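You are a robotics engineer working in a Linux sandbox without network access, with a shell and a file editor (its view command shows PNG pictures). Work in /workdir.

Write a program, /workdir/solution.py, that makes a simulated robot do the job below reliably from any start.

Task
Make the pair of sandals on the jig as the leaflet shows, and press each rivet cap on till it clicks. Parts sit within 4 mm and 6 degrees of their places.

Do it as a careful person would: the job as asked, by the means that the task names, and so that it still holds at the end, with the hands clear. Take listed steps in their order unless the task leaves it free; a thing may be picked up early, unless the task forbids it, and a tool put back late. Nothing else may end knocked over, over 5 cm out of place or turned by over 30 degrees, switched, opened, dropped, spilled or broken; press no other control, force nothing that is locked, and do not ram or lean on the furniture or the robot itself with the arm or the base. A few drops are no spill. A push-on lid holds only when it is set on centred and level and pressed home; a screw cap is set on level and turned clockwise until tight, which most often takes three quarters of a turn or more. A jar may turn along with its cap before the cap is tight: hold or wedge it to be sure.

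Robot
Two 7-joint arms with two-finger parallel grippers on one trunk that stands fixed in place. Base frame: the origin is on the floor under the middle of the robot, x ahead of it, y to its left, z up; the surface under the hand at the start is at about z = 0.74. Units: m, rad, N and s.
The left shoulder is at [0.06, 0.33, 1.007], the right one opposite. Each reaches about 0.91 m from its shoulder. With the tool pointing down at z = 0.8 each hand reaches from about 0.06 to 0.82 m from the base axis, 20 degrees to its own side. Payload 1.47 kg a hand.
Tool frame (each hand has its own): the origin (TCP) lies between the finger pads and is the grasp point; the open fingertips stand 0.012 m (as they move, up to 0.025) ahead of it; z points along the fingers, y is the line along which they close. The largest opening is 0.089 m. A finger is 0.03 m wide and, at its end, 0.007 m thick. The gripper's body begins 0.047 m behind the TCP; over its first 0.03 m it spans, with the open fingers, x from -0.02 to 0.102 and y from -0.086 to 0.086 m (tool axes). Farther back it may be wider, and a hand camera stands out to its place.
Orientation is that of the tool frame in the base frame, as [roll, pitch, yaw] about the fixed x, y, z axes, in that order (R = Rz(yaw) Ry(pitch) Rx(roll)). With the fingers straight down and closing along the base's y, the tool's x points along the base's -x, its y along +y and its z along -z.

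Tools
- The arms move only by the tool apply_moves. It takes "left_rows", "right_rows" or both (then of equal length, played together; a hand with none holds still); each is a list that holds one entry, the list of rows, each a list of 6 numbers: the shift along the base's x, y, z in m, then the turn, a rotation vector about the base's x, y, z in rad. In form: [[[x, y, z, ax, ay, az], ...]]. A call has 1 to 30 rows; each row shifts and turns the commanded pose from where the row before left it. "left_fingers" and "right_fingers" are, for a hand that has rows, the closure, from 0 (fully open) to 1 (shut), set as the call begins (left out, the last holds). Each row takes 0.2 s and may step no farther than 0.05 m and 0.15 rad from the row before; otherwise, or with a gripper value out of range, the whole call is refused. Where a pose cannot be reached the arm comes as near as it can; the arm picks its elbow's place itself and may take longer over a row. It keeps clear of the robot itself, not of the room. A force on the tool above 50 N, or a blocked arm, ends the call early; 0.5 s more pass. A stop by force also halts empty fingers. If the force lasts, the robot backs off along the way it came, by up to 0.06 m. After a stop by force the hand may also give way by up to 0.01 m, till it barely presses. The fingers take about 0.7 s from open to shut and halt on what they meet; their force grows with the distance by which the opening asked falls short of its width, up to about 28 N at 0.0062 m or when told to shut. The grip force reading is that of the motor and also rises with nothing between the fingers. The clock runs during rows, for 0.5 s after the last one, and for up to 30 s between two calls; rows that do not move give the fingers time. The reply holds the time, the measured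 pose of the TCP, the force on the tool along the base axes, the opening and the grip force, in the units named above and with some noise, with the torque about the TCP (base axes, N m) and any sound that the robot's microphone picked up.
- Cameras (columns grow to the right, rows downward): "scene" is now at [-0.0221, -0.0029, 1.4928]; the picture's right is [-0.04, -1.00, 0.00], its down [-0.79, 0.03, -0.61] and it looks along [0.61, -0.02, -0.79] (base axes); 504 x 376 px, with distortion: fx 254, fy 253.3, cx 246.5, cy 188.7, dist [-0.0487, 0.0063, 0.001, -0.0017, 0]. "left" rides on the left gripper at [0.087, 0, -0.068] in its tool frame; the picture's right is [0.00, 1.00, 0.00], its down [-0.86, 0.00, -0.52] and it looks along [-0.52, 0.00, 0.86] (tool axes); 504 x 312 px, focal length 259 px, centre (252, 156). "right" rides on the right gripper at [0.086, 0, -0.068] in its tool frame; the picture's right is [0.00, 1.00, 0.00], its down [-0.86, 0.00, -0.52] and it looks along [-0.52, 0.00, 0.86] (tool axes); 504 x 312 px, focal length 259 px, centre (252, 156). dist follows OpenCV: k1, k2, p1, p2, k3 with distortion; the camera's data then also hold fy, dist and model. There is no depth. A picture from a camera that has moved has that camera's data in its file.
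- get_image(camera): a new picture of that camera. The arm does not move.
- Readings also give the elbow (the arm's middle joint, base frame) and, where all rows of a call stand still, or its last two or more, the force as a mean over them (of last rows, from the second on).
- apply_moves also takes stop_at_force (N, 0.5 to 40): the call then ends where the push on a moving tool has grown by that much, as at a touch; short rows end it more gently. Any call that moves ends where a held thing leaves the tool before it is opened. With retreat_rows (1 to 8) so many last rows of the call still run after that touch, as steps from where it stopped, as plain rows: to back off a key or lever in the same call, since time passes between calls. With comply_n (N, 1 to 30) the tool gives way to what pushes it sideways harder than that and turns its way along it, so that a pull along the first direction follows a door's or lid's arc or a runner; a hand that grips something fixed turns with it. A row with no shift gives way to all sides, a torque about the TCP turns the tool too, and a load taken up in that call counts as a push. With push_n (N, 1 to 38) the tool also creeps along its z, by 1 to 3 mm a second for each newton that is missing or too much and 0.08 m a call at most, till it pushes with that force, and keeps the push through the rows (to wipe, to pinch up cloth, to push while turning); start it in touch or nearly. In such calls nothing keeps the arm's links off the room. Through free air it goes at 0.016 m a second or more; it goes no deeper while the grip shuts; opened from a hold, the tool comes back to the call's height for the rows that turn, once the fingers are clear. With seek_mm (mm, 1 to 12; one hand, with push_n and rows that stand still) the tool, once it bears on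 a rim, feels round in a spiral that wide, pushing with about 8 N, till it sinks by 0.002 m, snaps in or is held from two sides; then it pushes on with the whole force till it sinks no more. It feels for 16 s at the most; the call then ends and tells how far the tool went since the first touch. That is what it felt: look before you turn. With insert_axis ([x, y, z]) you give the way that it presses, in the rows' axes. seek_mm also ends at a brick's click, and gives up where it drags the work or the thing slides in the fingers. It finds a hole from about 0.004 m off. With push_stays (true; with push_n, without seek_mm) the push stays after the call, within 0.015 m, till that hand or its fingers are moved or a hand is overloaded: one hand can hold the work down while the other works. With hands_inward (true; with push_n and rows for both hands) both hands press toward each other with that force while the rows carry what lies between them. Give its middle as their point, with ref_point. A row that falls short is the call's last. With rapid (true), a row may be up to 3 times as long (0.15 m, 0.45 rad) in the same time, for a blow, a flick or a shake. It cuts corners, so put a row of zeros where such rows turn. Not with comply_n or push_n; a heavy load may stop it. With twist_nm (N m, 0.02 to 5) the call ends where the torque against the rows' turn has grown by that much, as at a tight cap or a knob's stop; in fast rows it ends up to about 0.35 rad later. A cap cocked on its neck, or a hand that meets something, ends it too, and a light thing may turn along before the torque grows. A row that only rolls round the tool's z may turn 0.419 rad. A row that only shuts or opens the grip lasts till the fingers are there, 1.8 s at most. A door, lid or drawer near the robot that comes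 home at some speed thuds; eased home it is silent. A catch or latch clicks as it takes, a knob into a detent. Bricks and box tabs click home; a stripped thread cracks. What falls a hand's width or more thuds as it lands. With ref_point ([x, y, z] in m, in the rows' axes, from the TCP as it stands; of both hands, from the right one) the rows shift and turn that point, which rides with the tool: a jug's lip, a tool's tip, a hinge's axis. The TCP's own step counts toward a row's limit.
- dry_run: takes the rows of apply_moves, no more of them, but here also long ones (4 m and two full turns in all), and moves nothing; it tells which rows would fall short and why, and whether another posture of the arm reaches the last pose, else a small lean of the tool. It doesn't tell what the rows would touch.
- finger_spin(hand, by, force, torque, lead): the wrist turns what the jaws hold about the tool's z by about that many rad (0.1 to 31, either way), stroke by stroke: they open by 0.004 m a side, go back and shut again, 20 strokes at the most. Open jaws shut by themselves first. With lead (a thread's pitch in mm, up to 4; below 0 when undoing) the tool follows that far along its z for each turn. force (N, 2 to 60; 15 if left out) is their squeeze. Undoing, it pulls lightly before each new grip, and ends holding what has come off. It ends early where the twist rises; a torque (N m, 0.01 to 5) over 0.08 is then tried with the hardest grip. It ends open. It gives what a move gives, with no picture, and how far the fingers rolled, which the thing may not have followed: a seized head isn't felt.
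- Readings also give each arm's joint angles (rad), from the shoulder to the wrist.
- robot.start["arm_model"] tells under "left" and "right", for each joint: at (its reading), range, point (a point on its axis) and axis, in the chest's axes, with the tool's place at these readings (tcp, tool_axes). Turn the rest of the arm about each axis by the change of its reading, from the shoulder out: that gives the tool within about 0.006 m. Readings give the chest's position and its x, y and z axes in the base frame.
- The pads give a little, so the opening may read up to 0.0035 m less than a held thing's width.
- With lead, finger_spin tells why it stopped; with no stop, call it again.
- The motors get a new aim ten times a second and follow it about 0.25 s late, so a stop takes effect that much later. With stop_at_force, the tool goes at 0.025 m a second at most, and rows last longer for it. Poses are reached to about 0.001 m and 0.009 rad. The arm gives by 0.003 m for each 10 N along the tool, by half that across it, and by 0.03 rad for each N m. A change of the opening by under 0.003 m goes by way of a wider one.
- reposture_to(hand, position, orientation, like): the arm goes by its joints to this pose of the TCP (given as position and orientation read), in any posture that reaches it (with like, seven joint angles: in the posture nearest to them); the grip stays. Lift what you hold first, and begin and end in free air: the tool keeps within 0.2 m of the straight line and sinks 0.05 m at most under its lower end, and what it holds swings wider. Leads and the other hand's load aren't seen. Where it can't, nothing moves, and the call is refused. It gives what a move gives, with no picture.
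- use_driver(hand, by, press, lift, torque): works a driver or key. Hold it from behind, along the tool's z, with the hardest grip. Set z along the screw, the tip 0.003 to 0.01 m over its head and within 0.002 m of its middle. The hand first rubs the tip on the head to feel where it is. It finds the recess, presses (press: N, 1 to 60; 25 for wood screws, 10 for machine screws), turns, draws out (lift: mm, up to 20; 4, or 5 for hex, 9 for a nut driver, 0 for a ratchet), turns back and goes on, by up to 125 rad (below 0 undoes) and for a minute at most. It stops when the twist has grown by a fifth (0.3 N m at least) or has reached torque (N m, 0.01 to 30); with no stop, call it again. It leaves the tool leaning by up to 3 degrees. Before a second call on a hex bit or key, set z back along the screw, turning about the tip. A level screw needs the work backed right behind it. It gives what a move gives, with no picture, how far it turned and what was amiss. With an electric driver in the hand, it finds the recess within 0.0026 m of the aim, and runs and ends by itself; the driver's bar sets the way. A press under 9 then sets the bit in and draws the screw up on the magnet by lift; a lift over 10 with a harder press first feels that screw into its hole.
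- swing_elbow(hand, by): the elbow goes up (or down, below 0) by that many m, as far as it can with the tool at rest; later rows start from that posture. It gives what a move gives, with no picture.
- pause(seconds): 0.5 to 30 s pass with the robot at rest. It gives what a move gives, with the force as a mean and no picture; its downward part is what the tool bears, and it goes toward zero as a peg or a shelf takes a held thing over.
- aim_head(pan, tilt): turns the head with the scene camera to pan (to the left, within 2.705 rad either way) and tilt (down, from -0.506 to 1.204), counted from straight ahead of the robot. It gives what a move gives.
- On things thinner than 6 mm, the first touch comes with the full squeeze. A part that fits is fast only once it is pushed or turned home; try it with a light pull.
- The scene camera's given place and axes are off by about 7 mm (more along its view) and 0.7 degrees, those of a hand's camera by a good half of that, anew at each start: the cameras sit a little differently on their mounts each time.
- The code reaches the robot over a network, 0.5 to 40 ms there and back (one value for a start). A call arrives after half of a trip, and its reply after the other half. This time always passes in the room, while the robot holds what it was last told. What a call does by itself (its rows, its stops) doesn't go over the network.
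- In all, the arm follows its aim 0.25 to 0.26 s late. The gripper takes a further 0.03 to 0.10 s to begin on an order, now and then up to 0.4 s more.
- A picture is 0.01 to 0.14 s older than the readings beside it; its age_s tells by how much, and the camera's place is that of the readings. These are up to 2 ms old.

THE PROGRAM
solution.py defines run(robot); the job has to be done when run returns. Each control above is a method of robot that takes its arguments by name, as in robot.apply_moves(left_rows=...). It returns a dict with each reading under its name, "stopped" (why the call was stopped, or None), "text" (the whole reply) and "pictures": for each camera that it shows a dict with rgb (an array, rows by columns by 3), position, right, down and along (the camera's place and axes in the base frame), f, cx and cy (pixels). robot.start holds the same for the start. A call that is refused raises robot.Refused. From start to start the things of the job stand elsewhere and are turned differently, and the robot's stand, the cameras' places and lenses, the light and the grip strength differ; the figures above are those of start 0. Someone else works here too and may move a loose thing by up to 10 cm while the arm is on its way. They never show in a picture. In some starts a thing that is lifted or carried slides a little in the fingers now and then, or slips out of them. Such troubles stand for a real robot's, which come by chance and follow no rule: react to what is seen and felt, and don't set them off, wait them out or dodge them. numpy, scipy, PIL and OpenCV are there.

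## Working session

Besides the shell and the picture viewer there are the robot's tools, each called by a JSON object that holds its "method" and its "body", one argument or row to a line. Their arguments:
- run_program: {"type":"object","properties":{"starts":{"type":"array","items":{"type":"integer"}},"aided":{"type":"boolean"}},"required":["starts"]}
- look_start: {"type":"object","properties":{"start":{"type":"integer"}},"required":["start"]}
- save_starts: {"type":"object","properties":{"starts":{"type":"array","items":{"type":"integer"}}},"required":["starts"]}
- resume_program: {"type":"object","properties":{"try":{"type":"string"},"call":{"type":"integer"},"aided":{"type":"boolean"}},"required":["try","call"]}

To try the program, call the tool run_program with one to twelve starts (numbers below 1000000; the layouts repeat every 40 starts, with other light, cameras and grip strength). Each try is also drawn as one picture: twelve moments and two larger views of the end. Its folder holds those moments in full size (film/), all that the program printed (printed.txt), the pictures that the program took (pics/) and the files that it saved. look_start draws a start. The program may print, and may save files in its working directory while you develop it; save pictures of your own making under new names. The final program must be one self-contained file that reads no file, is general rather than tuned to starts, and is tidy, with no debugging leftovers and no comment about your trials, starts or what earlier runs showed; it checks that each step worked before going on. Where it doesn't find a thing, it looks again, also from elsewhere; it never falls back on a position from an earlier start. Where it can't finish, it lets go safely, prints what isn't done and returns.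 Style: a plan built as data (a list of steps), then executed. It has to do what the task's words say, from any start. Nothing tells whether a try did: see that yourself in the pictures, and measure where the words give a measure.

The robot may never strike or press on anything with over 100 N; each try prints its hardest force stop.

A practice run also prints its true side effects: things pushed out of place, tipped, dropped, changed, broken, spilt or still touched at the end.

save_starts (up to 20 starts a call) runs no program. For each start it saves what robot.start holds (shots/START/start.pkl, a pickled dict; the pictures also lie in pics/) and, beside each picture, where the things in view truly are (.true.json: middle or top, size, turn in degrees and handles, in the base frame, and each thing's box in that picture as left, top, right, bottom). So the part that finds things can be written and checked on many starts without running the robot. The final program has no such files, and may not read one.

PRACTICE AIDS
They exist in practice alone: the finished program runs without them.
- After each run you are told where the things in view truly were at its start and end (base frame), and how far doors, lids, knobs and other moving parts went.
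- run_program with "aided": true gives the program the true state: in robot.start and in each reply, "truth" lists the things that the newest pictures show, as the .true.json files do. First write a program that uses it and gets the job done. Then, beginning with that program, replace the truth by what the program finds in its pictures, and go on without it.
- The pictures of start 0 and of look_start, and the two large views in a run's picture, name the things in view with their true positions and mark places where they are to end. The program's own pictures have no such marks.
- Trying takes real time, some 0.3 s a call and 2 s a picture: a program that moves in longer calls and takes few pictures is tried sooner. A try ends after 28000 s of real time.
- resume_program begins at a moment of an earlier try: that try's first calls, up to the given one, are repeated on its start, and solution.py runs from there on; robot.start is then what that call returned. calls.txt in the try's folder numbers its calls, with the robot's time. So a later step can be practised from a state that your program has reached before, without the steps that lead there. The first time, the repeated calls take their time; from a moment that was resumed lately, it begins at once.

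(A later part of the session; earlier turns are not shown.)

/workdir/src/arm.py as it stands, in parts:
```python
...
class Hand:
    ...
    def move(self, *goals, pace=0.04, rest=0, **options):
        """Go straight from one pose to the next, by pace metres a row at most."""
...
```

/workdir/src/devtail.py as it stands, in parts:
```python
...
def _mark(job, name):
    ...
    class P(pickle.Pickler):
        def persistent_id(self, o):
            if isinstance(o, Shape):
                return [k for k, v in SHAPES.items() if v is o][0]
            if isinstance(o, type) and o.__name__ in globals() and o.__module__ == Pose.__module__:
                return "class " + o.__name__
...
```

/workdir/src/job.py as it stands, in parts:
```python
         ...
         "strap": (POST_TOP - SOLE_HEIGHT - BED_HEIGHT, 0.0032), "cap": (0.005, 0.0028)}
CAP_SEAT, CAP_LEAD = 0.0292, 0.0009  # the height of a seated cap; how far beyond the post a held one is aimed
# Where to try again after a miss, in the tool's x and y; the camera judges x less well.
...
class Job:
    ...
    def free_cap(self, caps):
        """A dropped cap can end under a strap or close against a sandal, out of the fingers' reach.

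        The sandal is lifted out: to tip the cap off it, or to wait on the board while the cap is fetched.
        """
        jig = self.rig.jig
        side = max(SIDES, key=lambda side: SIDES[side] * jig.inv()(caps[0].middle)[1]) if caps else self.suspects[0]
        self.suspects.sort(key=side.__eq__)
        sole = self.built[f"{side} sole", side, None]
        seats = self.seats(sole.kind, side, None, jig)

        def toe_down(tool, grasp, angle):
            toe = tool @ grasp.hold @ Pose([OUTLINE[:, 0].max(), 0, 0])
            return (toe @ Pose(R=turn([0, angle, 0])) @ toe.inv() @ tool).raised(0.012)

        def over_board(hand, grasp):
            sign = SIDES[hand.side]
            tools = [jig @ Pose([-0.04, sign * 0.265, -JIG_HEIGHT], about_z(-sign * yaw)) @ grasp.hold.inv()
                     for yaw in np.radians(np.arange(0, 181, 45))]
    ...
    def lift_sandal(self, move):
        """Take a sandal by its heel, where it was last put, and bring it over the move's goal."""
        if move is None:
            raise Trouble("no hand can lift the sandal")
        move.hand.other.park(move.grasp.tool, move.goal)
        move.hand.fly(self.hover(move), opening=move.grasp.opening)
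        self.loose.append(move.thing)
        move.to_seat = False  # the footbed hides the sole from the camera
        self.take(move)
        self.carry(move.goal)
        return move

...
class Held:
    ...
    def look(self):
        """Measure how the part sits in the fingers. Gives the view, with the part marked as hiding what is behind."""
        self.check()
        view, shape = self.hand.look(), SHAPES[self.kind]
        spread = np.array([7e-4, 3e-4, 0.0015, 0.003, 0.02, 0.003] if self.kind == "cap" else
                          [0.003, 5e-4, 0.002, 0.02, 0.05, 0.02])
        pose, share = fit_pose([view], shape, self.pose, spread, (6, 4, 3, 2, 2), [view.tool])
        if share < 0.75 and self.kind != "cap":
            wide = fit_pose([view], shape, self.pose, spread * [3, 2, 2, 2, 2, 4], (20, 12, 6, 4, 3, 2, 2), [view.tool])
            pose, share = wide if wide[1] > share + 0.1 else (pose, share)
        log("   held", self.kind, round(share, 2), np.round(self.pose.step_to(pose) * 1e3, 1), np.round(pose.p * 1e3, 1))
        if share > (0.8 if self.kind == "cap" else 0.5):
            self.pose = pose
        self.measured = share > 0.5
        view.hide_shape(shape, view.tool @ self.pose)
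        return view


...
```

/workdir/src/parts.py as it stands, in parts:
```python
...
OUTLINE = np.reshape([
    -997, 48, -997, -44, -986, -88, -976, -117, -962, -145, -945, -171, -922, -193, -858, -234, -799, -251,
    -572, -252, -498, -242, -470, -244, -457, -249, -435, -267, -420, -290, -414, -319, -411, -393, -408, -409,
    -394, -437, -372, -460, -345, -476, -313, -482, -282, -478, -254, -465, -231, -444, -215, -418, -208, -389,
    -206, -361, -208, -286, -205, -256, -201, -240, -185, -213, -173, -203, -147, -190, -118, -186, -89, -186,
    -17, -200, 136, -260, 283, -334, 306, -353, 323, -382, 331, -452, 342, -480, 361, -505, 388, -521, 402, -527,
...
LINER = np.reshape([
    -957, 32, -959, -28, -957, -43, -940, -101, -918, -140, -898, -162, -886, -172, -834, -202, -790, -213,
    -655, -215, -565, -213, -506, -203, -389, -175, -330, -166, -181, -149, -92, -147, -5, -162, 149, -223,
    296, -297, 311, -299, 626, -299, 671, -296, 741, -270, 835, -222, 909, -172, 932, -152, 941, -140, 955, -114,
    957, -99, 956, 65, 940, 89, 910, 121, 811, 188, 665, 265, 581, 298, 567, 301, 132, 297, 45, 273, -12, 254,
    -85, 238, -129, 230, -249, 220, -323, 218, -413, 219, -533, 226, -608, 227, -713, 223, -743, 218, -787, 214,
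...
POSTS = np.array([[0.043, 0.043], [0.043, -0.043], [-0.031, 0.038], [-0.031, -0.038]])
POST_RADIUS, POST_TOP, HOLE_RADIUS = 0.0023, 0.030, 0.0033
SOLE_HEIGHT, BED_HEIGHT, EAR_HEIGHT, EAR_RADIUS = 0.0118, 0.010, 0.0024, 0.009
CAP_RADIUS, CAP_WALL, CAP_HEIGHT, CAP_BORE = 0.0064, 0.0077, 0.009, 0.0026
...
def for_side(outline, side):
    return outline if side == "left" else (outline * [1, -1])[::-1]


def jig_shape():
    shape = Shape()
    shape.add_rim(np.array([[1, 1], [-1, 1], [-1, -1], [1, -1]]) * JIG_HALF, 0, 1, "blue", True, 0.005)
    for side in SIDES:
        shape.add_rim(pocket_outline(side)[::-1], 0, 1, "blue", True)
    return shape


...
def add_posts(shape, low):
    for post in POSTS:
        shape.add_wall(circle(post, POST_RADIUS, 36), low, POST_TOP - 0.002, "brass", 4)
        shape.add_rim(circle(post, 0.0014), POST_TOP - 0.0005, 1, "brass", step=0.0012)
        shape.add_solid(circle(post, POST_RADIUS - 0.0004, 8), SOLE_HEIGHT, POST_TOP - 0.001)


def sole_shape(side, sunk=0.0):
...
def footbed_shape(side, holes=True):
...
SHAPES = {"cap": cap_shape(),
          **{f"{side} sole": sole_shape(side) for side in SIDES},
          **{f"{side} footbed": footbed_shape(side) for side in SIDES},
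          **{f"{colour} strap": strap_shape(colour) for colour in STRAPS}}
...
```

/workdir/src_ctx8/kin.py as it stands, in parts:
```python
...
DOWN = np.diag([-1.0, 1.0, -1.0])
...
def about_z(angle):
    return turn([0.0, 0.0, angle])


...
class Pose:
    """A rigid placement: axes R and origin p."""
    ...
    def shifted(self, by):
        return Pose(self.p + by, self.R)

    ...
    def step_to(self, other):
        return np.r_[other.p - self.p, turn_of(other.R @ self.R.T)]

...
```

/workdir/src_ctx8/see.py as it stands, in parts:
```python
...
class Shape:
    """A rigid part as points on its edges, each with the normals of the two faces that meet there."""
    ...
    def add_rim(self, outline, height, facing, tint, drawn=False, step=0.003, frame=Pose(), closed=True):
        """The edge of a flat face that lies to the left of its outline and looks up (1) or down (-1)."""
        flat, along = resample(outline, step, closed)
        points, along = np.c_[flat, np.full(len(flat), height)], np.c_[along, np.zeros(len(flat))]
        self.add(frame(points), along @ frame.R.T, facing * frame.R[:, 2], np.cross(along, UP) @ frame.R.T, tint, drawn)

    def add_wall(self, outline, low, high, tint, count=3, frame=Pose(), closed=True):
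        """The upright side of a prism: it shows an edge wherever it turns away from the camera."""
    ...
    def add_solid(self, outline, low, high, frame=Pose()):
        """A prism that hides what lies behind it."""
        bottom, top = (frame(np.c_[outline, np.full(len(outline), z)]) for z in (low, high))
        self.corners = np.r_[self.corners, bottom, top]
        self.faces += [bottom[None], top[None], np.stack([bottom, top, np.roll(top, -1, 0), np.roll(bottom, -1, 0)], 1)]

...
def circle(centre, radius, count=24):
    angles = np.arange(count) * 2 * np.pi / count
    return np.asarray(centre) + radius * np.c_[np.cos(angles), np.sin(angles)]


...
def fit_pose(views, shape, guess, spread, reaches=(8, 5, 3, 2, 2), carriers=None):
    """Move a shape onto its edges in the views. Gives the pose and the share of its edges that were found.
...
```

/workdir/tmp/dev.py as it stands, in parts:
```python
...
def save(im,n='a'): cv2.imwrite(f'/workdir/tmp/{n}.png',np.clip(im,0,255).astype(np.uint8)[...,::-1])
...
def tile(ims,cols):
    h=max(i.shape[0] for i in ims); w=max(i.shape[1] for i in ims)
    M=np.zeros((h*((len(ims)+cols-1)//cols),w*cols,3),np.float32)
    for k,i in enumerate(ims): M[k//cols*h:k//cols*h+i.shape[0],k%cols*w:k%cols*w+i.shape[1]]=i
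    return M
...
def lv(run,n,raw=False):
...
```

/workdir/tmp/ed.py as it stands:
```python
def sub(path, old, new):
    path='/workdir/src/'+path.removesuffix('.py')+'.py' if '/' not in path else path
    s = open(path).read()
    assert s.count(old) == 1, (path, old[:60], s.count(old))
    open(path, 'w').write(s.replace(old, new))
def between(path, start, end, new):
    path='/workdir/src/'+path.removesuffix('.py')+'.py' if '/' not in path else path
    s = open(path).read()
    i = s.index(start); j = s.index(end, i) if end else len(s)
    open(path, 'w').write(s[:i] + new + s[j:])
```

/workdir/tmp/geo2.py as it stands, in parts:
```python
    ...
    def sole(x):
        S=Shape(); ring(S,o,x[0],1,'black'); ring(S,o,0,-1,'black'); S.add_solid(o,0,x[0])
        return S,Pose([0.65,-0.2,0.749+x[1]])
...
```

```bash
cd /workdir && cat src/parts.py src/see.py
```

```text
from see import *

# ---------------------------------------------------------------- the parts
# Sandal axes: x from heel to toe, y to the left, z up from the underside. Outlines are the left foot's, in 0.1 mm.

OUTLINE = np.reshape([
    -997, 48, -997, -44, -986, -88, -976, -117, -962, -145, -945, -171, -922, -193, -858, -234, -799, -251,
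    -572, -252, -498, -242, -470, -244, -457, -249, -435, -267, -420, -290, -414, -319, -411, -393, -408, -409,
    -394, -437, -372, -460, -345, -476, -313, -482, -282, -478, -254, -465, -231, -444, -215, -418, -208, -389,
    -206, -361, -208, -286, -205, -256, -201, -240, -185, -213, -173, -203, -147, -190, -118, -186, -89, -186,
    -17, -200, 136, -260, 283, -334, 306, -353, 323, -382, 331, -452, 342, -480, 361, -505, 388, -521, 402, -527,
    434, -531, 465, -525, 492, -510, 514, -487, 528, -459, 536, -415, 542, -402, 557, -377, 568, -369, 609, -352,
    696, -328, 766, -300, 833, -266, 910, -218, 958, -181, 968, -169, 997, -114, 997, 67, 993, 83, 967, 121,
    945, 142, 847, 212, 783, 251, 676, 304, 592, 337, 565, 351, 545, 373, 534, 401, 530, 446, 515, 488, 494, 509,
    470, 525, 427, 534, 398, 529, 370, 516, 359, 507, 340, 483, 334, 470, 319, 413, 311, 399, 301, 386, 273, 370,
    245, 361, 156, 346, 98, 332, -31, 292, -101, 280, -138, 281, -166, 294,
    -190, 321, -205, 358, -214, 417, -229, 442, -250, 462, -261, 471, -290, 480, -320, 481, -349, 475, -363, 468,
    -387, 449, -403, 422, -412, 393, -415, 333, -425, 306, -443, 283, -469, 268, -484, 264, -620, 262, -650, 265,
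    -710, 263, -799, 254, -842, 240, -870, 227, -908, 203, -942, 172, -960, 148, -975, 121], (-1, 2)) * 1e-4
LINER = np.reshape([
    -957, 32, -959, -28, -957, -43, -940, -101, -918, -140, -898, -162, -886, -172, -834, -202, -790, -213,
    -655, -215, -565, -213, -506, -203, -389, -175, -330, -166, -181, -149, -92, -147, -5, -162, 149, -223,
    296, -297, 311, -299, 626, -299, 671, -296, 741, -270, 835, -222, 909, -172, 932, -152, 941, -140, 955, -114,
    957, -99, 956, 65, 940, 89, 910, 121, 811, 188, 665, 265, 581, 298, 567, 301, 132, 297, 45, 273, -12, 254,
    -85, 238, -129, 230, -249, 220, -323, 218, -413, 219, -533, 226, -608, 227, -713, 223, -743, 218, -787, 214,
    -845, 197, -894, 164, -916, 143, -931, 117, -948, 76], (-1, 2)) * 1e-4
SIDES = {"left": 1, "right": -1}
POSTS = np.array([[0.043, 0.043], [0.043, -0.043], [-0.031, 0.038], [-0.031, -0.038]])
POST_RADIUS, POST_TOP, HOLE_RADIUS = 0.0023, 0.030, 0.0033
SOLE_HEIGHT, BED_HEIGHT, EAR_HEIGHT, EAR_RADIUS = 0.0118, 0.010, 0.0024, 0.009
CAP_RADIUS, CAP_WALL, CAP_HEIGHT, CAP_BORE = 0.0064, 0.0077, 0.009, 0.0026
STRAPS = {  # half span, height and width of the arch; place along the sandal; half distance of the holes
    "red": (0.0315, 0.0286, 0.026, 0.043, 0.043),
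    "brown": (0.0267, 0.0466, 0.020, -0.031, 0.038),
}
JIG_HALF, JIG_HEIGHT, POCKET_Y, POCKET_DEPTH, POCKET_PLAY = (0.118, 0.128), 0.020, 0.062, 0.004, 0.001
BOARD_X, BOARD_SIDE, BOARD_HEIGHT = (-0.2, 0.13), 0.4, 0.009  # like the table's edges, counted from the jig
TABLE_FRONT, TABLE_SIDE, RACK_END, RACK_SIDE = -0.242, 0.495, -0.037, -0.504


def for_side(outline, side):
    return outline if side == "left" else (outline * [1, -1])[::-1]


def jig_shape():
    shape = Shape()
    shape.add_rim(np.array([[1, 1], [-1, 1], [-1, -1], [1, -1]]) * JIG_HALF, 0, 1, "blue", True, 0.005)
    for side in SIDES:
        shape.add_rim(pocket_outline(side)[::-1], 0, 1, "blue", True)
    return shape


def pocket_outline(side):
    points, along = resample(for_side(OUTLINE, side), 0.001)
    return points + POCKET_PLAY * along[:, ::-1] * [1, -1] + [0, SIDES[side] * POCKET_Y]


def add_posts(shape, low):
    for post in POSTS:
        shape.add_wall(circle(post, POST_RADIUS, 36), low, POST_TOP - 0.002, "brass", 4)
        shape.add_rim(circle(post, 0.0014), POST_TOP - 0.0005, 1, "brass", step=0.0012)
        shape.add_solid(circle(post, POST_RADIUS - 0.0004, 8), SOLE_HEIGHT, POST_TOP - 0.001)


def sole_shape(side, sunk=0.0):
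    shape, outline = Shape(), for_side(OUTLINE, side)
    shape.add_rim(outline, SOLE_HEIGHT - 0.0003, 1, "black")
    shape.add_rim(outline, sunk + 0.0004, -1, "black")
    shape.add_solid(outline, sunk + 0.0004, SOLE_HEIGHT - 0.0003)
    add_posts(shape, SOLE_HEIGHT + 0.004)
    return shape


def footbed_shape(side, holes=True):
    shape = Shape()
    shape.add_rim(for_side(LINER, side), BED_HEIGHT + 0.0002, 1, "cream", True, 0.0025)
    for post in POSTS if holes else ():
        shape.add_rim(circle(post, HOLE_RADIUS + 0.0001)[::-1], BED_HEIGHT - 0.0002, 1, "light", True, 0.0013)
    shape.add_solid(for_side(OUTLINE, side), 0, BED_HEIGHT)
    return shape


def strap_shape(colour):
    span, height, width, _, hole = STRAPS[colour]
    shape, band = Shape(), Pose(R=[[0, 0, 1], [1, 0, 0], [0, 1, 0]])
    arc = np.c_[np.cos(np.linspace(0, np.pi, 25)), np.sin(np.linspace(0, np.pi, 25))]
    outer, inner = (np.r_[[[a, 0]], arc * [a, b - 0.0035] + [0, 0.0035], [[-a, 0]]]
                    for a, b in ((span, height), (span - 0.0027, height - 0.0027)))
    for line in (outer, inner[::-1]):
        shape.add_wall(line, -width / 2, width / 2, colour, 5, band, False)
        for facing in (-1, 1):
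            shape.add_rim(line, facing * width / 2, facing, colour, step=0.0025, frame=band, closed=False)
    shape.add_solid(np.r_[outer, inner[::-1]], -width / 2, width / 2, band)
    ear = np.r_[[[EAR_RADIUS, span]], arc[::2] * EAR_RADIUS + [0, hole], [[-EAR_RADIUS, span]]]
    eye = circle([0, hole], HOLE_RADIUS, 16)[::-1]
    for end in (Pose(), Pose(R=about_z(np.pi))):
        for facing, z in ((-1, 0), (1, EAR_HEIGHT)):
            shape.add_rim(ear, z, facing, colour, step=0.0018, frame=end, closed=False)
            shape.add_rim(eye, z, facing, colour, step=0.0013, frame=end)
        shape.add_solid(np.r_[ear, ear[:1], eye, eye[:1]], 0, EAR_HEIGHT, end)
    return shape


def cap_shape():
    """Counted from the middle of its wall, with z toward the closed end."""
    shape, ring = Shape(), circle([0, 0], CAP_RADIUS, 32)
    for facing in (-1, 1):
        shape.add_rim(ring, facing * CAP_WALL / 2, facing, "brass", step=0.001)
    shape.add_wall(ring, -CAP_WALL / 2, CAP_WALL / 2, "brass", 6)
    shape.add_solid(ring[::2], -CAP_WALL / 2, CAP_WALL / 2)
    return shape


JIG = jig_shape()
SHAPES = {"cap": cap_shape(),
          **{f"{side} sole": sole_shape(side) for side in SIDES},
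          **{f"{side} footbed": footbed_shape(side) for side in SIDES},
          **{f"{colour} strap": strap_shape(colour) for colour in STRAPS}}


def on_jig(jig, point):
    return bool((np.abs(jig.inv()(point)[:2]) < JIG_HALF).all())


def floor_under(jig, point):
    """The height of the jig, the board or the table at a place."""
    x, y, _ = jig.inv()(point)
    on_board = BOARD_X[0] < x < BOARD_X[1] and abs(y) < BOARD_SIDE
    return jig.p[2] - (0 if on_jig(jig, point) else JIG_HEIGHT if on_board else JIG_HEIGHT + BOARD_HEIGHT)


def on_table(jig, point):
    x, y, _ = jig.inv()(point)
    return TABLE_FRONT - 0.03 < x < 0.26 and abs(y) < TABLE_SIDE + 0.03
import cv2
from functools import cached_property
from kin import *

# ---------------------------------------------------------------- pictures

LUMA = np.array([0.299, 0.587, 0.114], np.float32)
WOOD = np.array([160.0, 140.0, 105.0])
FINGER_HALF = 0.015
CAMERA = Pose([0.0865, 0.0, -0.0672], turn([0.0, -0.5437, 0.0]) @ about_z(np.pi / 2))  # in a hand's tool axes


def ramp(x, low, high):
    return np.clip((x - low) / (high - low), 0, 1)


def log_ratio(rgb, a, b):
    return np.log((rgb[..., a] + 6) / (rgb[..., b] + 6))


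# How much a white-balanced colour looks like each material, from 0 to 1.
TINTS = {
    "blue": lambda c: ramp(log_ratio(c, 2, 0), -0.2, 0.2) * ramp(c[..., 2], 35, 70),
    "black": lambda c: ramp(c[..., 0], 95, 55) * ramp(c[..., 2], 100, 65) * ramp(log_ratio(c, 0, 2), 0.55, 0.25),
    "brown": lambda c: ramp(log_ratio(c, 0, 1), 0.24, 0.44) * ramp(log_ratio(c, 1, 2), 0.95, 0.7),
    "red": lambda c: ramp(log_ratio(c, 0, 1) - log_ratio(c, 1, 2), 0.2, 0.55),
    "brass": lambda c: ramp(log_ratio(c, 1, 2), 0.45, 0.8) * ramp(log_ratio(c, 0, 1), 0.65, 0.45),
    "cream": lambda c: 2.2 * np.log(c[..., 2] + 10) - 1.2 * np.log(c[..., 0] + 10),
    "light": lambda c: np.log(c @ LUMA + 20),
}


def tip_depth(opening):
    """How far the fingertips stand ahead of the TCP; the fingers swing on links."""
    return np.sqrt(0.055 ** 2 - (opening / 2 - 0.0088) ** 2) - 0.030


def disc(size):
    return cv2.getStructuringElement(cv2.MORPH_ELLIPSE, (size, size))


def box_corners(x, y, z):
    return np.array([[a, b, c] for a in x for b in y for c in z])


class View:
    """A picture with its camera's geometry."""

    def __init__(self, picture):
        axes = np.stack([picture["right"], picture["down"], picture["along"]], 1)
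        self.given = self.eye = Pose(picture["position"], turn(turn_of(axes)))
        self.raw = self.rgb = np.asarray(picture["rgb"], np.float32)
        self.given_focal = self.focal = np.array([picture["f"], picture.get("fy", picture["f"])])
        self.centre = np.array([picture["cx"], picture["cy"]]) - 0.5
        self.radial = np.array(picture.get("dist", [0.0, 0.0]))[:2]
        self.clear = np.ones(self.rgb.shape[:2], np.uint8)

    @cached_property
    def unstitched(self):
        """The picture without thin bright lines, such as the seams of a strap."""
        return cv2.morphologyEx(cv2.GaussianBlur(self.rgb, (0, 0), 0.6), cv2.MORPH_OPEN, disc(5))

    @cached_property
    def likeness(self):
        """How much each pixel looks like a cap, like a strap, and like a red one."""
        brass = np.float32(TINTS["brass"](cv2.GaussianBlur(self.rgb, (0, 0), 0.8)))
        leather, red = (np.float32(TINTS[tint](self.unstitched)) for tint in ("brown", "red"))
        return {"cap": cv2.morphologyEx(cv2.morphologyEx(brass, cv2.MORPH_CLOSE, disc(3)), cv2.MORPH_OPEN, disc(3)),
                "red strap": leather * red,
                "brown strap": cv2.morphologyEx(leather, cv2.MORPH_CLOSE, disc(3)) * (1 - cv2.dilate(ramp(red, 0.5, 1), disc(7)))}

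    def correct(self, mount):
        """Apply a camera's mounting error: shift, turn and relative change of focal length."""
        self.eye = self.given @ Pose(mount[:3], turn(mount[3:6]))
        self.focal = self.given_focal * (1 + mount[6])
        return self

    def balance(self, gains):
        """Take out the camera's colour cast, and even out its exposure on whatever has the colour of wood."""
        rgb = self.raw * np.float32(gains)
        some = cv2.blur(rgb, (3, 3))[::3, ::3]
        wood = some[(np.abs(log_ratio(some, 0, 1) - 0.13) < 0.08) & (np.abs(log_ratio(some, 1, 2) - 0.29) < 0.1)]
        self.rgb = rgb * np.float32(WOOD[1] / np.percentile(wood[:, 1], 45) if len(wood) > 1000 else 1)
        return self

    def project(self, points):
        c = (np.asarray(points) - self.eye.p) @ self.eye.R
        xy = c[..., :2] / np.maximum(c[..., 2:], 0.01)
        r2 = np.minimum((xy ** 2).sum(-1, keepdims=True), 3.0)
        return xy * (1 + self.radial[0] * r2 + self.radial[1] * r2 ** 2) * self.focal + self.centre

    def on_level(self, pixel, height):
        """The point at this height that a pixel of a hand camera shows."""
        ray = self.eye.R @ np.r_[(pixel - self.centre) / self.focal, 1.0]
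        return self.eye.p + ray * (height - self.eye.p[2]) / min(ray[2], -0.05)

    def hide(self, points, margin=3):
        """Mark what lies behind this convex body as unseen."""
        hull = cv2.convexHull(np.round(self.project(points)).astype(np.int32))
        cv2.fillConvexPoly(self.clear, hull, 0)
        cv2.polylines(self.clear, [hull], True, 0, 2 * margin)

    def hide_shape(self, shape, pose, margin=3):
        self.clear[cv2.dilate(shape.silhouette(self, pose), np.ones((2 * margin + 1,) * 2)) > 0] = 0

    def hide_fingers(self, tool, opening, margin=3):
        tip, gap = tip_depth(opening), opening / 2
        for side in (-1, 1):
            for half, inner, outer, near, far in ((FINGER_HALF, 0, 0.007, 0, 0.02), (0.016, 0, 0.012, 0.017, 0.05),
                                                  (0.02, 0, 0.021, 0.042, 0.075)):
                self.hide(tool(box_corners((-half, half), (side * (gap + inner), side * (gap + outer)),
                                           (tip - near, tip - far))), margin)
        return self

    def sample(self, image, pixels):
        pixels = np.asarray(pixels, np.float32)
        grid = pixels.reshape(-1, pixels.shape[-2], 2)
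        values = cv2.remap(image, grid[..., 0], grid[..., 1], cv2.INTER_LINEAR)
        return values.reshape(pixels.shape[:-1] + image.shape[2:])

    def shows(self, pixels):
        return self.sample(self.clear, pixels) > 0


# ---------------------------------------------------------------- edge models

class Shape:
    """A rigid part as points on its edges, each with the normals of the two faces that meet there."""

    def __init__(self):
        self.points, self.tangents, self.first, self.second = (np.zeros((0, 3)) for _ in range(4))
        self.tints, self.drawn = np.zeros(0, "U8"), np.zeros(0, bool)
        self.faces, self.corners = [], np.zeros((0, 3))

    def add(self, points, tangents, first, second, tint, drawn=False):
        """Edges show where they are the part's outline; drawn ones wherever their first face shows."""
        for name, rows in (("points", points), ("tangents", tangents), ("first", first), ("second", second)):
            setattr(self, name, np.r_[getattr(self, name), np.broadcast_to(rows, np.shape(points))])
        self.tints = np.r_[self.tints, [tint] * len(points)]
        self.drawn = np.r_[self.drawn, [drawn] * len(points)]

    def add_rim(self, outline, height, facing, tint, drawn=False, step=0.003, frame=Pose(), closed=True):
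        """The edge of a flat face that lies to the left of its outline and looks up (1) or down (-1)."""
        flat, along = resample(outline, step, closed)
        points, along = np.c_[flat, np.full(len(flat), height)], np.c_[along, np.zeros(len(flat))]
        self.add(frame(points), along @ frame.R.T, facing * frame.R[:, 2], np.cross(along, UP) @ frame.R.T, tint, drawn)

    def add_wall(self, outline, low, high, tint, count=3, frame=Pose(), closed=True):
        """The upright side of a prism: it shows an edge wherever it turns away from the camera."""
        ring = np.c_[outline, np.zeros(len(outline))]
        normals = np.cross(unit(np.roll(ring, -1, 0) - ring), UP) @ frame.R.T
        inner = slice(None) if closed else slice(1, -1)
        for share in (np.arange(count) + 0.5) / count:
            self.add(frame(ring + UP * (low + share * (high - low)))[inner], frame.R[:, 2], normals[inner],
                     np.roll(normals, 1, 0)[inner], tint)

    def add_solid(self, outline, low, high, frame=Pose()):
        """A prism that hides what lies behind it."""
        bottom, top = (frame(np.c_[outline, np.full(len(outline), z)]) for z in (low, high))
        self.corners = np.r_[self.corners, bottom, top]
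        self.faces += [bottom[None], top[None], np.stack([bottom, top, np.roll(top, -1, 0), np.roll(bottom, -1, 0)], 1)]

    @property
    def middle(self):
        return (self.corners.min(0) + self.corners.max(0)) / 2

    def silhouette(self, view, pose):
        mask = np.zeros(view.clear.shape, np.uint8)
        for faces in self.faces:
            for face in np.round(view.project(pose(faces)) * 16).astype(np.int32):
                cv2.fillPoly(mask, [face], 1, shift=4)
        return mask


def resample(outline, step, closed=True):
    """Evenly spaced points on a line, with its direction at each."""
    line = np.r_[outline, outline[:1]] if closed else np.asarray(outline)
    run = np.r_[0, np.cumsum(np.linalg.norm(np.diff(line, axis=0), axis=1))]
    count = max(int(round(run[-1] / step)), 2)
    marks = (np.arange(count) + 0.5) * run[-1] / count
    before, points, after = (np.stack([np.interp(marks + d, run, axis) for axis in line.T], 1)
                             for d in (-0.3 * step, 0, 0.3 * step))
    return points, unit(after - before)


def circle(centre, radius, count=24):
    angles = np.arange(count) * 2 * np.pi / count
    return np.asarray(centre) + radius * np.c_[np.cos(angles), np.sin(angles)]


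def visible_edges(view, shape, pose):
    """Indices, pixels and outward picture directions of the edge points that this view should show."""
    sight = unit(pose.inv()(view.eye.p) - shape.points)
    first, second = (sight * shape.first).sum(1), (sight * shape.second).sum(1)
    thin_wall = (second > 0) & (second < 0.25) & (shape.tints == "blue")
    index = np.flatnonzero(np.where(shape.drawn, (first > 0.1) & ~thin_wall, first * second < 0))
    if not len(index):
        return index, np.zeros((0, 2)), np.zeros((0, 2))
    points, drawn = shape.points[index], shape.drawn[index]
    outward = shape.second[index] + shape.first[index] * ~drawn[:, None]
    pixels = view.project(pose(points))
    normals = unit(view.project(pose(points + 1e-4 * shape.tangents[index])) - pixels)[:, ::-1] * [1, -1]
    normals *= np.sign(((view.project(pose(points + 1e-4 * outward)) - pixels) * normals).sum(1))[:, None]
    keep = view.shows(pixels + 2 * normals) & view.shows(pixels - 2 * normals)
    if shape.faces:
        keep &= drawn | (view.sample(shape.silhouette(view, pose), pixels + 2.2 * normals) == 0)
    return index[keep], pixels[keep], normals[keep]


def match_edges(view, shape, pose, reach):
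    """Search across each expected edge for the real one: indices, pixels found, directions and weights."""
    index, pixels, normals = visible_edges(view, shape, pose)
    if not len(index):
        return index, pixels, normals, np.zeros(0)
    offsets = np.arange(-reach - 2.5, reach + 2.6, 0.25)
    lines = pixels[:, None] + offsets[:, None] * normals[:, None]
    aside = normals[:, None, ::-1] * [0.7, -0.7]
    picture = view.unstitched if shape.tints[0] in ("brown", "red") else view.rgb
    colours = (view.sample(picture, lines + aside) + view.sample(picture, lines - aside)) / 2
    likeness = np.zeros(colours.shape[:2], np.float32)
    for tint in set(shape.tints[index]):
        rows = shape.tints[index] == tint
        likeness[rows] = TINTS[tint](colours[rows])
    seen = view.shows(lines)
    drop = np.minimum(likeness[:, 4:-16] - likeness[:, 16:-4], 0.8) * (seen[:, 4:-16] & seen[:, 16:-4])
    drop += 0.25 * np.minimum(likeness[:, 8:-12] - likeness[:, 12:-8], 0.8) * (drop > 0)
    best = (drop * (1 - 0.45 * (offsets[10:-10] / reach) ** 2)).argmax(1)
    rows = np.arange(len(index))
    around = colours[rows[:, None], best[:, None] + np.arange(21)]
    change = around[:, 4] - around[:, 16]
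    grey = change @ LUMA
    axis = grey[:, None] * LUMA + 0.03 * (change - grey[:, None])
    level = np.einsum("nsc,nc->ns", around, axis)
    slope = level[:, :-4] - level[:, 4:]
    peak = slope[:, 4:-4].argmax(1) + 4
    crest = np.maximum(slope - 0.5 * slope[rows, peak][:, None], 0) * (np.abs(np.arange(17) - peak[:, None]) <= 4)
    shift = offsets[best + 2] + 0.25 * (crest @ np.arange(17)) / (crest.sum(1) + 1e-9)
    weights = ramp(drop[rows, best], 0.12, 0.45) * (crest.sum(1) > 0)
    return index, pixels + shift[:, None] * normals, normals, weights


def solve(misses, weights, values, prior, scale, steps=3):
    """Robust least squares: misses(values) in pixels; prior(values) in standard deviations."""
    probes = np.eye(len(values)) * 1e-5
    for _ in range(steps):
        r, s = misses(values), prior(values)
        J = np.stack([misses(values + d) - r for d in probes], 1) / 1e-5
        S = np.stack([prior(values + d) - s for d in probes], 1) / 1e-5
        w = weights / (1 + (r / scale) ** 2) ** 2 / max(scale, 1.0) ** 2
        values = values - np.linalg.solve(J.T @ (w[:, None] * J) + S.T @ S, J.T @ (w * r) + S.T @ s)
    return values


def fit_pose(views, shape, guess, spread, reaches=(8, 5, 3, 2, 2), carriers=None):
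    """Move a shape onto its edges in the views. Gives the pose and the share of its edges that were found.

    spread is how far the guess may be off, along and about its outer axes. With carriers (one pose for
    each view) the guess and the result are counted in the carrier's frame.
    """
    carriers = carriers or [Pose()] * len(views)
    step = np.zeros(6)

    def misses(values):
        pose = guess.nudged(values)
        return np.concatenate([((view.project((carrier @ pose)(shape.points[index])) - found) * normals).sum(1)
                               for view, carrier, (index, found, normals, _) in zip(views, carriers, matches)])

    for reach in reaches:
        matches = [match_edges(view, shape, carrier @ guess.nudged(step), reach)
                   for view, carrier in zip(views, carriers)]
        weights = np.concatenate([match[3] for match in matches])
        if weights.sum() < 8:
            return guess, 0.0
        step = solve(misses, weights, step, lambda values: values / spread, max(0.5 * reach, 0.9))
    return guess.nudged(step), float(np.mean(weights * ramp(np.abs(misses(step)), 1.6, 0.8)))
```

```bash
cd /workdir && cat src/find.py | sed -n 1,110p; grep -n 'pic v\|held left' runs/040_start47/log.txt | head -14; cat tmp/dev.py
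```

```text
from parts import *
from scipy import fft

# ---------------------------------------------------------------- finding things


class TopView:
    """Pictures laid out on a level plane, for finding flat outlines."""

    def __init__(self, views, corner, size, height, cell=0.003):
        self.corner, self.cell, self.height = np.array(corner[:2]), cell, height
        x, y = np.meshgrid(*(low + np.arange(0, length, cell) for low, length in zip(self.corner, size)))
        grid = np.stack([x, y, np.full_like(x, height)], -1)
        self.layers = []
        for view in views:
            pixels = view.project(grid)
            self.layers.append((view.sample(cv2.GaussianBlur(view.rgb, (0, 0), 0.6), pixels), view.shows(pixels)))

    def usual_colour(self):
        return np.median(np.concatenate([rgb[shown] for rgb, shown in self.layers]), 0)

    def slopes(self, tint):
        """The direction in which a tint grows, as a complex number of length 1 where it does so clearly."""
        total, count = 0.0, 0.0
        for rgb, shown in self.layers:
            level = cv2.GaussianBlur(np.float32(TINTS[tint](rgb)), (0, 0), 1.0)
            down, right = np.gradient(level)
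            shown = cv2.erode(np.uint8(shown), np.ones((5, 5)))
            total = total + shown * (right + 1j * down) / np.maximum(np.hypot(right, down), 0.04)
            count = count + shown
        return np.complex64(total / np.maximum(count, 1))

    def search(self, shape, tint, yaws, count=3):
        """The best places of a shape's upper outline, as poses."""
        rows = (shape.tints == tint) & (shape.first[:, 2] > 0.9)
        points, inward = shape.points[rows], -shape.second[rows]
        slopes = self.slopes(tint)
        size = [fft.next_fast_len(length + int(0.11 / self.cell)) for length in slopes.shape]
        spectrum, found = fft.fft2(slopes, size), []
        for yaw in yaws:
            R = about_z(yaw)
            column, row = np.round((points @ R.T)[:, :2] / self.cell).astype(int).T
            stencil = np.zeros(size, np.complex64)
            np.add.at(stencil, (row, column), (inward @ R.T)[:, :2] @ [1, 1j])
            scores = fft.ifft2(spectrum * fft.fft2(stencil).conj()).real[:len(slopes), :slopes.shape[1]]
            place = np.unravel_index(scores.argmax(), scores.shape)
            origin = np.r_[self.corner + self.cell * np.array(place[::-1]), self.height - points[0, 2]]
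            found.append((scores[place] / len(points), Pose(origin, R)))
        best = []
        for score, pose in sorted(found, key=lambda item: -item[0]):
            if score > 0.25 and len(best) < count and all(
                    np.linalg.norm(pose.p - other.p) > 0.02 or abs(wrap(pose.yaw - other.yaw)) > 0.4 for other in best):
                best.append(pose)
        return best


def find_jig(view, height):
    """The jig in a picture of the head camera, or None."""
    view.balance(WOOD / TopView([view], (0.35, -0.4), (0.35, 0.8), height).usual_colour())
    top = TopView([view], (0.15, -0.5), (0.8, 1.0), height)
    fits = [fit_pose([view], JIG, guess, np.r_[0.01, 0.01, 0.001, 0.002, 0.002, 0.05], (3, 2))
            for guess in top.search(JIG, "blue", np.radians(np.arange(-30, 31, 3)))]
    return max((fit for fit in fits if fit[1] > 0.45), key=lambda fit: fit[1], default=(None,))[0]


def white_balance(views, jig):
    """The gains that give the board round the jig the colour of wood."""
    x, y = np.meshgrid(np.arange(-0.19, 0.12, 0.005), np.arange(-0.2, 0.2, 0.005))
    points = jig(np.stack([x, y, np.full_like(x, -JIG_HEIGHT)], -1)[(x < -0.15) | (np.abs(y) > 0.16)])
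    colours = np.concatenate([view.sample(view.raw, pixels)[view.shows(pixels)]
                              for view in views for pixels in [view.project(points)]])
    gains = WOOD / np.median(colours / (colours[:, 1:2] + 1), 0)
    return gains / gains[1]


def calibrate(views, jig, height_doubt):
    """How a hand's camera sits on its mount and where the jig is, from several views of the jig."""
    shape, values = JIG, np.zeros(14)
    spread = np.r_[[0.005] * 3, [0.01] * 3, 0.004, 0.02, 0.02, height_doubt, 0.0005, 0.0005, 0.05, 0.0005]

    def misses(values):
        pose = jig.nudged(values[7:13])
        return np.concatenate([
            ((view.correct(values[:7]).project(pose(shape.points[index] + values[13] * shape.second[index])) - found)
             * normals).sum(1) for view, (index, found, normals, _) in zip(views, matches)])

    guesses = [fit_pose([view], shape, jig, np.r_[[0.02] * 3, 0.01, 0.01, 0.05], (24, 14, 8, 4))[0] for view in views]
    for reach in (6, 4, 2, 2):
        matches = [match_edges(view, shape, guess, min(reach, 3)) for view, guess in zip(views, guesses)]
        weights = np.concatenate([match[3] for match in matches])
        values = solve(misses, weights, values, lambda values: values / spread, 8.0 if reach > 4 else 0.4 * reach, 4)
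        guesses = [jig.nudged(values[7:13])] * len(views)
        share = np.sum(weights * ramp(np.abs(misses(values)), 1.6, 0.8)) / max(len(weights), 200)
    return values[:7], guesses[0], share


class Thing:
    """A part as it was seen; score tells how well the pictures bear that out, from 0 to 1."""

    def __init__(self, kind, pose, score=1.0):
        self.kind, self.pose, self.score = kind, pose, score
        self.shape, self.sort = SHAPES[kind], kind.split()[-1]

    @property
    def middle(self):
        return self.pose(self.shape.middle)

    @property
    def cloud(self):
        return self.pose(np.r_[self.shape.corners, self.shape.points[::2]])
4:   [pic v000 left]
7:   [pic v001 left]
10:   [pic v002 left]
15:   [pic v003 right]
18:   [pic v004 right]
21:   [pic v005 right]
33:   [pic v006 left]
34:   held left sole 0.13 [-0.1  0.1  1.3  1.7  0.6 -2.1] [63.9  0.1 29.9]
39:   [pic v007 left]
40:   held left sole 0.14 [-0.3  0.5  1.3  2.1 27.2 -0.3] [63.7  0.5 30. ]
43:   [pic v008 left]
44:   held left sole 0.1 [-0.2  0.   0.7 -2.9 21.2  2.8] [63.8  0.  29.4]
51:   [pic v009 left]
52:   held left sole 0.11 [  0.7   0.1  -0.3  -0.6 -28.    5.1] [64.7  0.1 28.4]
import sys,pickle,glob,time; sys.path[:0]=['/workdir/src','/workdir/tmp']
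from see import *
np.set_printoptions(precision=4,suppress=True,linewidth=170)
RUN='/workdir/runs/008_start0/'
def loadv(n,cal=None,run=RUN):
    pic,rd,tr=pickle.load(open(run+n+'.pkl','rb'))
    v=View(pic)
    h=min(('left','right'),key=lambda h:np.linalg.norm(np.array(rd[h+'_position'])-pic['position']))
    v.tool=Pose(rd[h+'_position'],Rotation.from_euler('xyz',rd[h+'_orientation']).as_matrix()); v.h=h; v.rd=rd
    if cal: v.correct(cal[h][0]).balance(cal[h][1])
    v.hide_fingers(v.tool,rd[h+'_width'])
    return v
def rect(v,F,x0,x1,y0,y1,res=0.0002):
    X,Y=np.meshgrid(np.arange(x0,x1,res),np.arange(y1,y0,-res))
    uv=v.project(F(np.stack([X,Y,X*0],-1))).astype(np.float32)
    return cv2.remap(v.rgb,uv[...,0],uv[...,1],cv2.INTER_CUBIC)
def save(im,n='a'): cv2.imwrite(f'/workdir/tmp/{n}.png',np.clip(im,0,255).astype(np.uint8)[...,::-1])
def overlay(v,shape,pose,sc=3,pad=15,reach=2,size=None):
    i,px,n=visible_edges(v,shape,pose); _,fd,_,w=match_edges(v,shape,pose,reach)
    a=v.project(pose(shape.points)); lo=np.maximum(a.min(0)-pad,0).astype(int); hi=np.minimum(a.max(0)+pad,v.rgb.shape[1::-1]).astype(int)
    if (hi<=lo+2).any(): return np.zeros((size or 10,size or 10,3),np.uint8)
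    if size: sc=size/(hi-lo).max()
    c=v.rgb*(0.7+0.3*v.clear[...,None])+(1-v.clear[...,None])*[0,0,40]
    im=cv2.resize(np.clip(c[lo[1]:hi[1],lo[0]:hi[0]],0,255).astype(np.uint8),None,fx=sc,fy=sc,interpolation=cv2.INTER_CUBIC)
    for p,f,ww in zip(px,fd,w): cv2.circle(im,tuple(np.round(((p-lo+0.5)*sc-0.5)*16).astype(int)),22,(0,255,0) if ww>0.5 and np.linalg.norm(p-f)<1.2 else (255,0,255),-1,cv2.LINE_AA,4)
    return im
def tile(ims,cols):
    h=max(i.shape[0] for i in ims); w=max(i.shape[1] for i in ims)
    M=np.zeros((h*((len(ims)+cols-1)//cols),w*cols,3),np.float32)
    for k,i in enumerate(ims): M[k//cols*h:k//cols*h+i.shape[0],k%cols*w:k%cols*w+i.shape[1]]=i
    return M
def contour(mask,x0,y1,res,pt):
    cs=cv2.findContours(mask.astype(np.uint8),cv2.RETR_LIST,cv2.CHAIN_APPROX_NONE)[0]
    cs=[np.c_[x0+c[:,0,0]*res,y1-c[:,0,1]*res] for c in cs if len(c)>300]
    cs=[c for c in cs if cv2.pointPolygonTest(np.float32(c),pt,False)>0]
    c=min(cs,key=len)
    return c if cv2.contourArea(np.float32(c),True)>0 else c[::-1]
def lv(run,n,raw=False):
    pic,rd,tr,cal,jig=pickle.load(open(f'/workdir/runs/{run}/v{n:03d}.pkl','rb'))
    v=View(pic); v.rd=rd; v.truth=tr
    v.jig=Pose(*jig) if jig else None
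    if cal is None: return v
    h=min(('left','right'),key=lambda h:np.linalg.norm(np.array(rd[h+'_position'])-pic['position']))
    v.tool=Pose(rd[h+'_position'],Rotation.from_euler('xyz',rd[h+'_orientation']).as_matrix()); v.h=h; v.opening=rd[h+'_width']
    if not raw: v.correct(cal[0]).balance(cal[1])
    return v.hide_fingers(v.tool,rd[h+'_width'])
```

```bash
cd /workdir && cat > tmp/q.py <<'E'
from dev import *
from parts import *
ims=[]
for n in (6,8):
    v=lv('040_start47',n)
    sh=footbed_shape('left',False)
    g=Pose([0.0639,0.0001,0.0299],DOWN)
    print(DOWN)
    for R in (DOWN, DOWN@about_z(np.pi)):
        g=Pose([0.0639,0.0001,0.0299],R).shifted(np.array([0,0,-SOLE_HEIGHT]))
        p,s=fit_pose([v],sh,g,np.array([0.003, 5e-4, 0.002, 0.02, 0.05, 0.02]),(6,4,3,2,2),[v.tool])
        print(n,round(s,2),np.round(g.step_to(p)*1e3,1))
    ims.append(v.rgb)
save(tile(ims,2))
E
python3 tmp/q.py
```

```text
[[-1.  0.  0.]
 [ 0.  1.  0.]
 [ 0.  0. -1.]]
6 0.12 [-0.3 -0.1 -0.4 -0.7 -0.7 -4.9]
6 0.58 [  2.1   1.2   0.9   6.  -19.8  17.7]
[[-1.  0.  0.]
 [ 0.  1.  0.]
 [ 0.  0. -1.]]
8 0.16 [ 0.9  0.2 -1.3 -0.4 28.  -8.7]
8 0.68 [ 3.1  1.4 -0.7  2.6 25.4 23.5]
```

View /workdir/tmp/a.png

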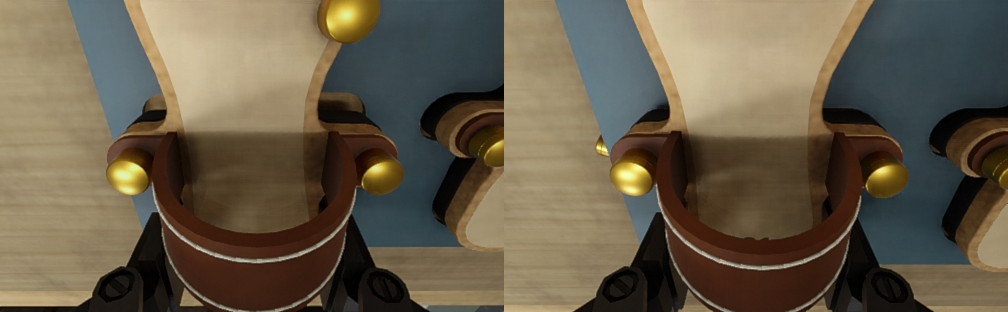

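```bash
cd /workdir && cat > tmp/q.py <<'E'
from dev import *
from parts import *
def sandal(side,mode):
    shape=Shape()
    shape.add_rim(for_side(LINER, side), SOLE_HEIGHT+BED_HEIGHT + 0.0002, 1, "cream", True, 0.0025)
    if mode>=1:
        keep=(shape.points[:,0]>-0.02)
        for n in ('points','tangents','first','second','tints','drawn'): setattr(shape,n,getattr(shape,n)[keep])
    if mode==2:
        for post in POSTS:
            shape.add_wall(circle(post,CAP_RADIUS,32),0.0292-CAP_WALL/2,0.0292+CAP_WALL/2,'brass',6)
            shape.add_rim(circle(post,CAP_RADIUS,32),0.0292+CAP_WALL/2,1,'brass',step=0.001)
    shape.add_solid(for_side(OUTLINE, side), 0, SOLE_HEIGHT+BED_HEIGHT)
    return shape
for mode in (0,1,2):
  sh=sandal('left',mode)
  g0=g=Pose([0.0639,0.0001,0.0299],DOWN@about_z(np.pi))
  for n in range(6,14):
    v=lv('040_start47',n)
    p,s=fit_pose([v],sh,g,np.array([0.003, 5e-4, 0.002, 0.02, 0.05, 0.02]),(6,4,3,2,2),[v.tool])
    print(mode,n,round(s,2),np.round(g0.step_to(p)*1e3,1)); g=p
E
python3 tmp/q.py
```

```text
0 6 0.59 [  1.4   0.9   1.2  18.8 -28.9  17.6]
0 7 0.64 [  1.5   1.1   2.3  20.6 -38.9  23.7]
0 8 0.65 [ 1.9  1.   0.1 23.8 -2.3 24. ]
0 9 0.76 [ 2.2  1.3 -0.7 17.7 11.  25.6]
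0 10 0.75 [ 2.5  1.5 -1.1 12.6 20.1 29.8]
0 11 0.74 [  0.2   1.8  -0.8   6.3 -12.8  27.5]
0 12 0.77 [ 0.7  1.9 -1.  -1.4 -3.2 27.6]
0 13 0.76 [ 2.2  2.3 -0.7 -4.5 18.7 32.3]
1 6 0.9 [  1.1   0.9   1.2  19.8 -31.6  21. ]
1 7 1.0 [  1.4   1.    2.4  21.8 -44.1  25.8]
1 8 1.0 [  0.9   1.    0.5  21.4 -24.2  24.4]
1 9 1.0 [  1.1   1.1  -0.2  24.4 -11.5  27.4]
1 10 1.0 [  0.8   1.2  -0.3  27.1 -10.4  30.6]
1 11 1.0 [ 1.   1.4 -1.  30.7  6.  34.1]
1 12 1.0 [ 1.1  1.4 -1.  30.3  3.9 34.5]
1 13 1.0 [ 1.2  1.6 -0.1 34.5 -2.7 37.7]
2 6 0.9 [  1.4   1.    1.2  17.9 -31.7  11.5]
2 7 0.92 [  1.3   1.2   2.4  16.7 -44.7  14.8]
2 8 0.95 [  1.3   1.2   0.3   8.4 -14.8  16.5]
2 9 0.96 [ 1.6  1.4 -0.4  8.1 -1.  19.7]
2 10 0.94 [ 1.3  1.6 -0.6  4.4 -1.2 22.2]
2 11 0.96 [ 1.6  1.9 -1.4  0.9 17.7 26.1]
2 12 0.93 [ 1.4  1.9 -1.2 -0.3 11.8 25.4]
2 13 0.94 [ 1.3  2.2 -0.3 -0.2 -0.4 25.4]
```

```bash
cd /workdir && cat > tmp/e.py <<'E'
from ed import *
sub('parts','''def sole_shape(side, sunk=0.0):''','''def sole_shape(side):''')
sub('parts','''    shape.add_rim(outline, sunk + 0.0004, -1, "black")
    shape.add_solid(outline, sunk + 0.0004, SOLE_HEIGHT - 0.0003)
    add_posts(shape, SOLE_HEIGHT + 0.004)
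''','''    shape.add_rim(outline, 0.0004, -1, "black")
    shape.add_solid(outline, 0.0004, SOLE_HEIGHT - 0.0003)
    for post in POSTS:
        shape.add_wall(circle(post, POST_RADIUS, 36), SOLE_HEIGHT + 0.004, POST_TOP - 0.002, "brass", 4)
        shape.add_rim(circle(post, 0.0014), POST_TOP - 0.0005, 1, "brass", step=0.0012)
        shape.add_solid(circle(post, POST_RADIUS - 0.0004, 8), SOLE_HEIGHT, POST_TOP - 0.001)
''')
between('parts','def add_posts(','def sole_shape(','')
sub('parts','def footbed_shape(side, holes=True):','def footbed_shape(side):')
sub('parts','for post in POSTS if holes else ():','for post in POSTS:')
sub('parts','''JIG = jig_shape()
''','''def sandal_shape(side):
    """What the hand that holds a riveted sandal by its heel sees of it: the front of the footbed, and the caps."""
    shape, liner, top = Shape(), for_side(LINER, side), SOLE_HEIGHT + BED_HEIGHT
    shape.add_rim(liner[liner[:, 0] > -0.02], top + 0.0002, 1, "cream", True, 0.0025, closed=False)
    for ring in (circle(post, CAP_RADIUS, 32) for post in POSTS):
        shape.add_wall(ring, CAP_SEAT - CAP_WALL / 2, CAP_SEAT + CAP_WALL / 2, "brass", 6)
        shape.add_rim(ring, CAP_SEAT + CAP_WALL / 2, 1, "brass", step=0.001)
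    shape.add_solid(for_side(OUTLINE, side), 0, top)
    return shape


JIG = jig_shape()
''')
sub('parts','CAP_RADIUS, CAP_WALL, CAP_HEIGHT, CAP_BORE = 0.0064, 0.0077, 0.009, 0.0026','CAP_RADIUS, CAP_WALL, CAP_BORE, CAP_SEAT = 0.0064, 0.0077, 0.0026, 0.0292')
sub('job','''CAP_SEAT, CAP_LEAD = 0.0292, 0.0009  # the height of a seated cap; how far beyond the post a held one is aimed''','''CAP_LEAD = 0.0009  # how far beyond its post a held cap is aimed''')
sub('job','''        sole = self.built[f"{side} sole", side, None]
        seats =''','''        sole = self.built[f"{side} sole", side, None]
        sole.shape = sandal_shape(side)
        seats =''')
sub('job','''        move.to_seat = False  # the footbed hides the sole from the camera
''','')
sub('job','''        view, shape = self.hand.look(), SHAPES[self.kind]''','''        view, shape = self.hand.look(), self.move.thing.shape''')
sub('devtail','''                return [k for k, v in SHAPES.items() if v is o][0]''','''                return ([k for k, v in SHAPES.items() if v is o] + [None])[0]''')
E
python3 tmp/e.py; grep -n CAP_HEIGHT src/*.py; python3 build.py grip,job dev run=034_start47 step=19 "pre=$(cat tmp/pre.txt)"
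```

```text
src/find.py:128:    return CAP_WALL / 2 if is_upright(cap) else CAP_HEIGHT - CAP_WALL / 2 if cap.pose.tilt > 2.4 else CAP_RADIUS
src/find.py:151:    lift, least, most = (CAP_HEIGHT / 2, 5e-5, 3.5e-4) if kind == "cap" else (0.015, 1.5e-4, 6e-3)
resume 034_start47 call 634
2003 lines
```

```bash
cd /workdir && cat > tmp/e.py <<'E'
from ed import *
sub('parts','CAP_RADIUS, CAP_WALL, CAP_BORE, CAP_SEAT = 0.0064, 0.0077, 0.0026, 0.0292','CAP_RADIUS, CAP_WALL, CAP_HEIGHT, CAP_BORE, CAP_SEAT = 0.0064, 0.0077, 0.009, 0.0026, 0.0292')
E
python3 tmp/e.py; python3 build.py grip,job dev run=034_start47 step=19 "pre=$(cat tmp/pre.txt)"
```

```text
resume 034_start47 call 634
2003 lines
```

{"method": "resume_program", "body": {
  "try": "034_start47",
  "call": 634
}}

```text
start 47: the program ran to its end; ended at 1100 s after 135 calls; force stops 0; side effects: none; picture: runs/041_start47/film.png
truly, at the start (base frame, m): left-foot sandal sole middle [0.6, 0.26, 0.764], turned -90.0 degrees; left-foot cork footbed middle [0.572, 0.45, 0.754], turned -33.0 degrees; red toe strap middle [0.407, 0.359, 0.76], turned -179.0 degrees; brown instep strap middle [0.394, 0.456, 0.769], turned -30.0 degrees; right-foot sandal sole middle [0.6, -0.15, 0.764], turned -90.0 degrees; right-foot cork footbed middle [0.651, -0.327, 0.754], turned -176.0 degrees; red toe strap middle [0.385, -0.301, 0.76], turned 54.0 degrees; brown instep strap middle [0.391, -0.133, 0.769], turned -120.0 degrees; rivet cap middle [0.381, -0.026, 0.745], turned -85.0 degrees; rivet cap middle [0.439, -0.058, 0.754], turned -7.0 degrees; rivet cap middle [0.358, 0.241, 0.745], turned -155.0 degrees; rivet cap middle [0.365, 0.051, 0.745], turned 104.0 degrees; rivet cap middle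 [0.407, 0.172, 0.754], turned 66.0 degrees; rivet cap middle [0.538, -0.233, 0.754], turned -23.0 degrees; rivet cap middle [0.375, 0.291, 0.745], turned 118.0 degrees; rivet cap middle [0.405, 0.208, 0.754], turned 127.0 degrees
truly, at the end (base frame, m): left-foot sandal sole middle [0.591, 0.117, 0.78], turned -90.0 degrees; left-foot cork footbed middle [0.59, 0.117, 0.782], turned -90.0 degrees; red toe strap middle [0.634, 0.117, 0.801], turned 90.0 degrees; brown instep strap middle [0.56, 0.118, 0.81], turned -90.0 degrees; right-foot sandal sole middle [0.591, -0.007, 0.78], turned -90.0 degrees; right-foot cork footbed middle [0.591, -0.008, 0.782], turned -90.0 degrees; red toe strap middle [0.634, -0.007, 0.801], turned 91.0 degrees; brown instep strap middle [0.561, -0.008, 0.81], turned -90.0 degrees; rivet cap middle [0.634, -0.05, 0.795], turned -11.0 degrees; rivet cap middle [0.56, -0.046, 0.795], turned 127.0 degrees; rivet cap middle [0.634, 0.036, 0.795], turned -1.0 degrees
Both sandals are made.
```

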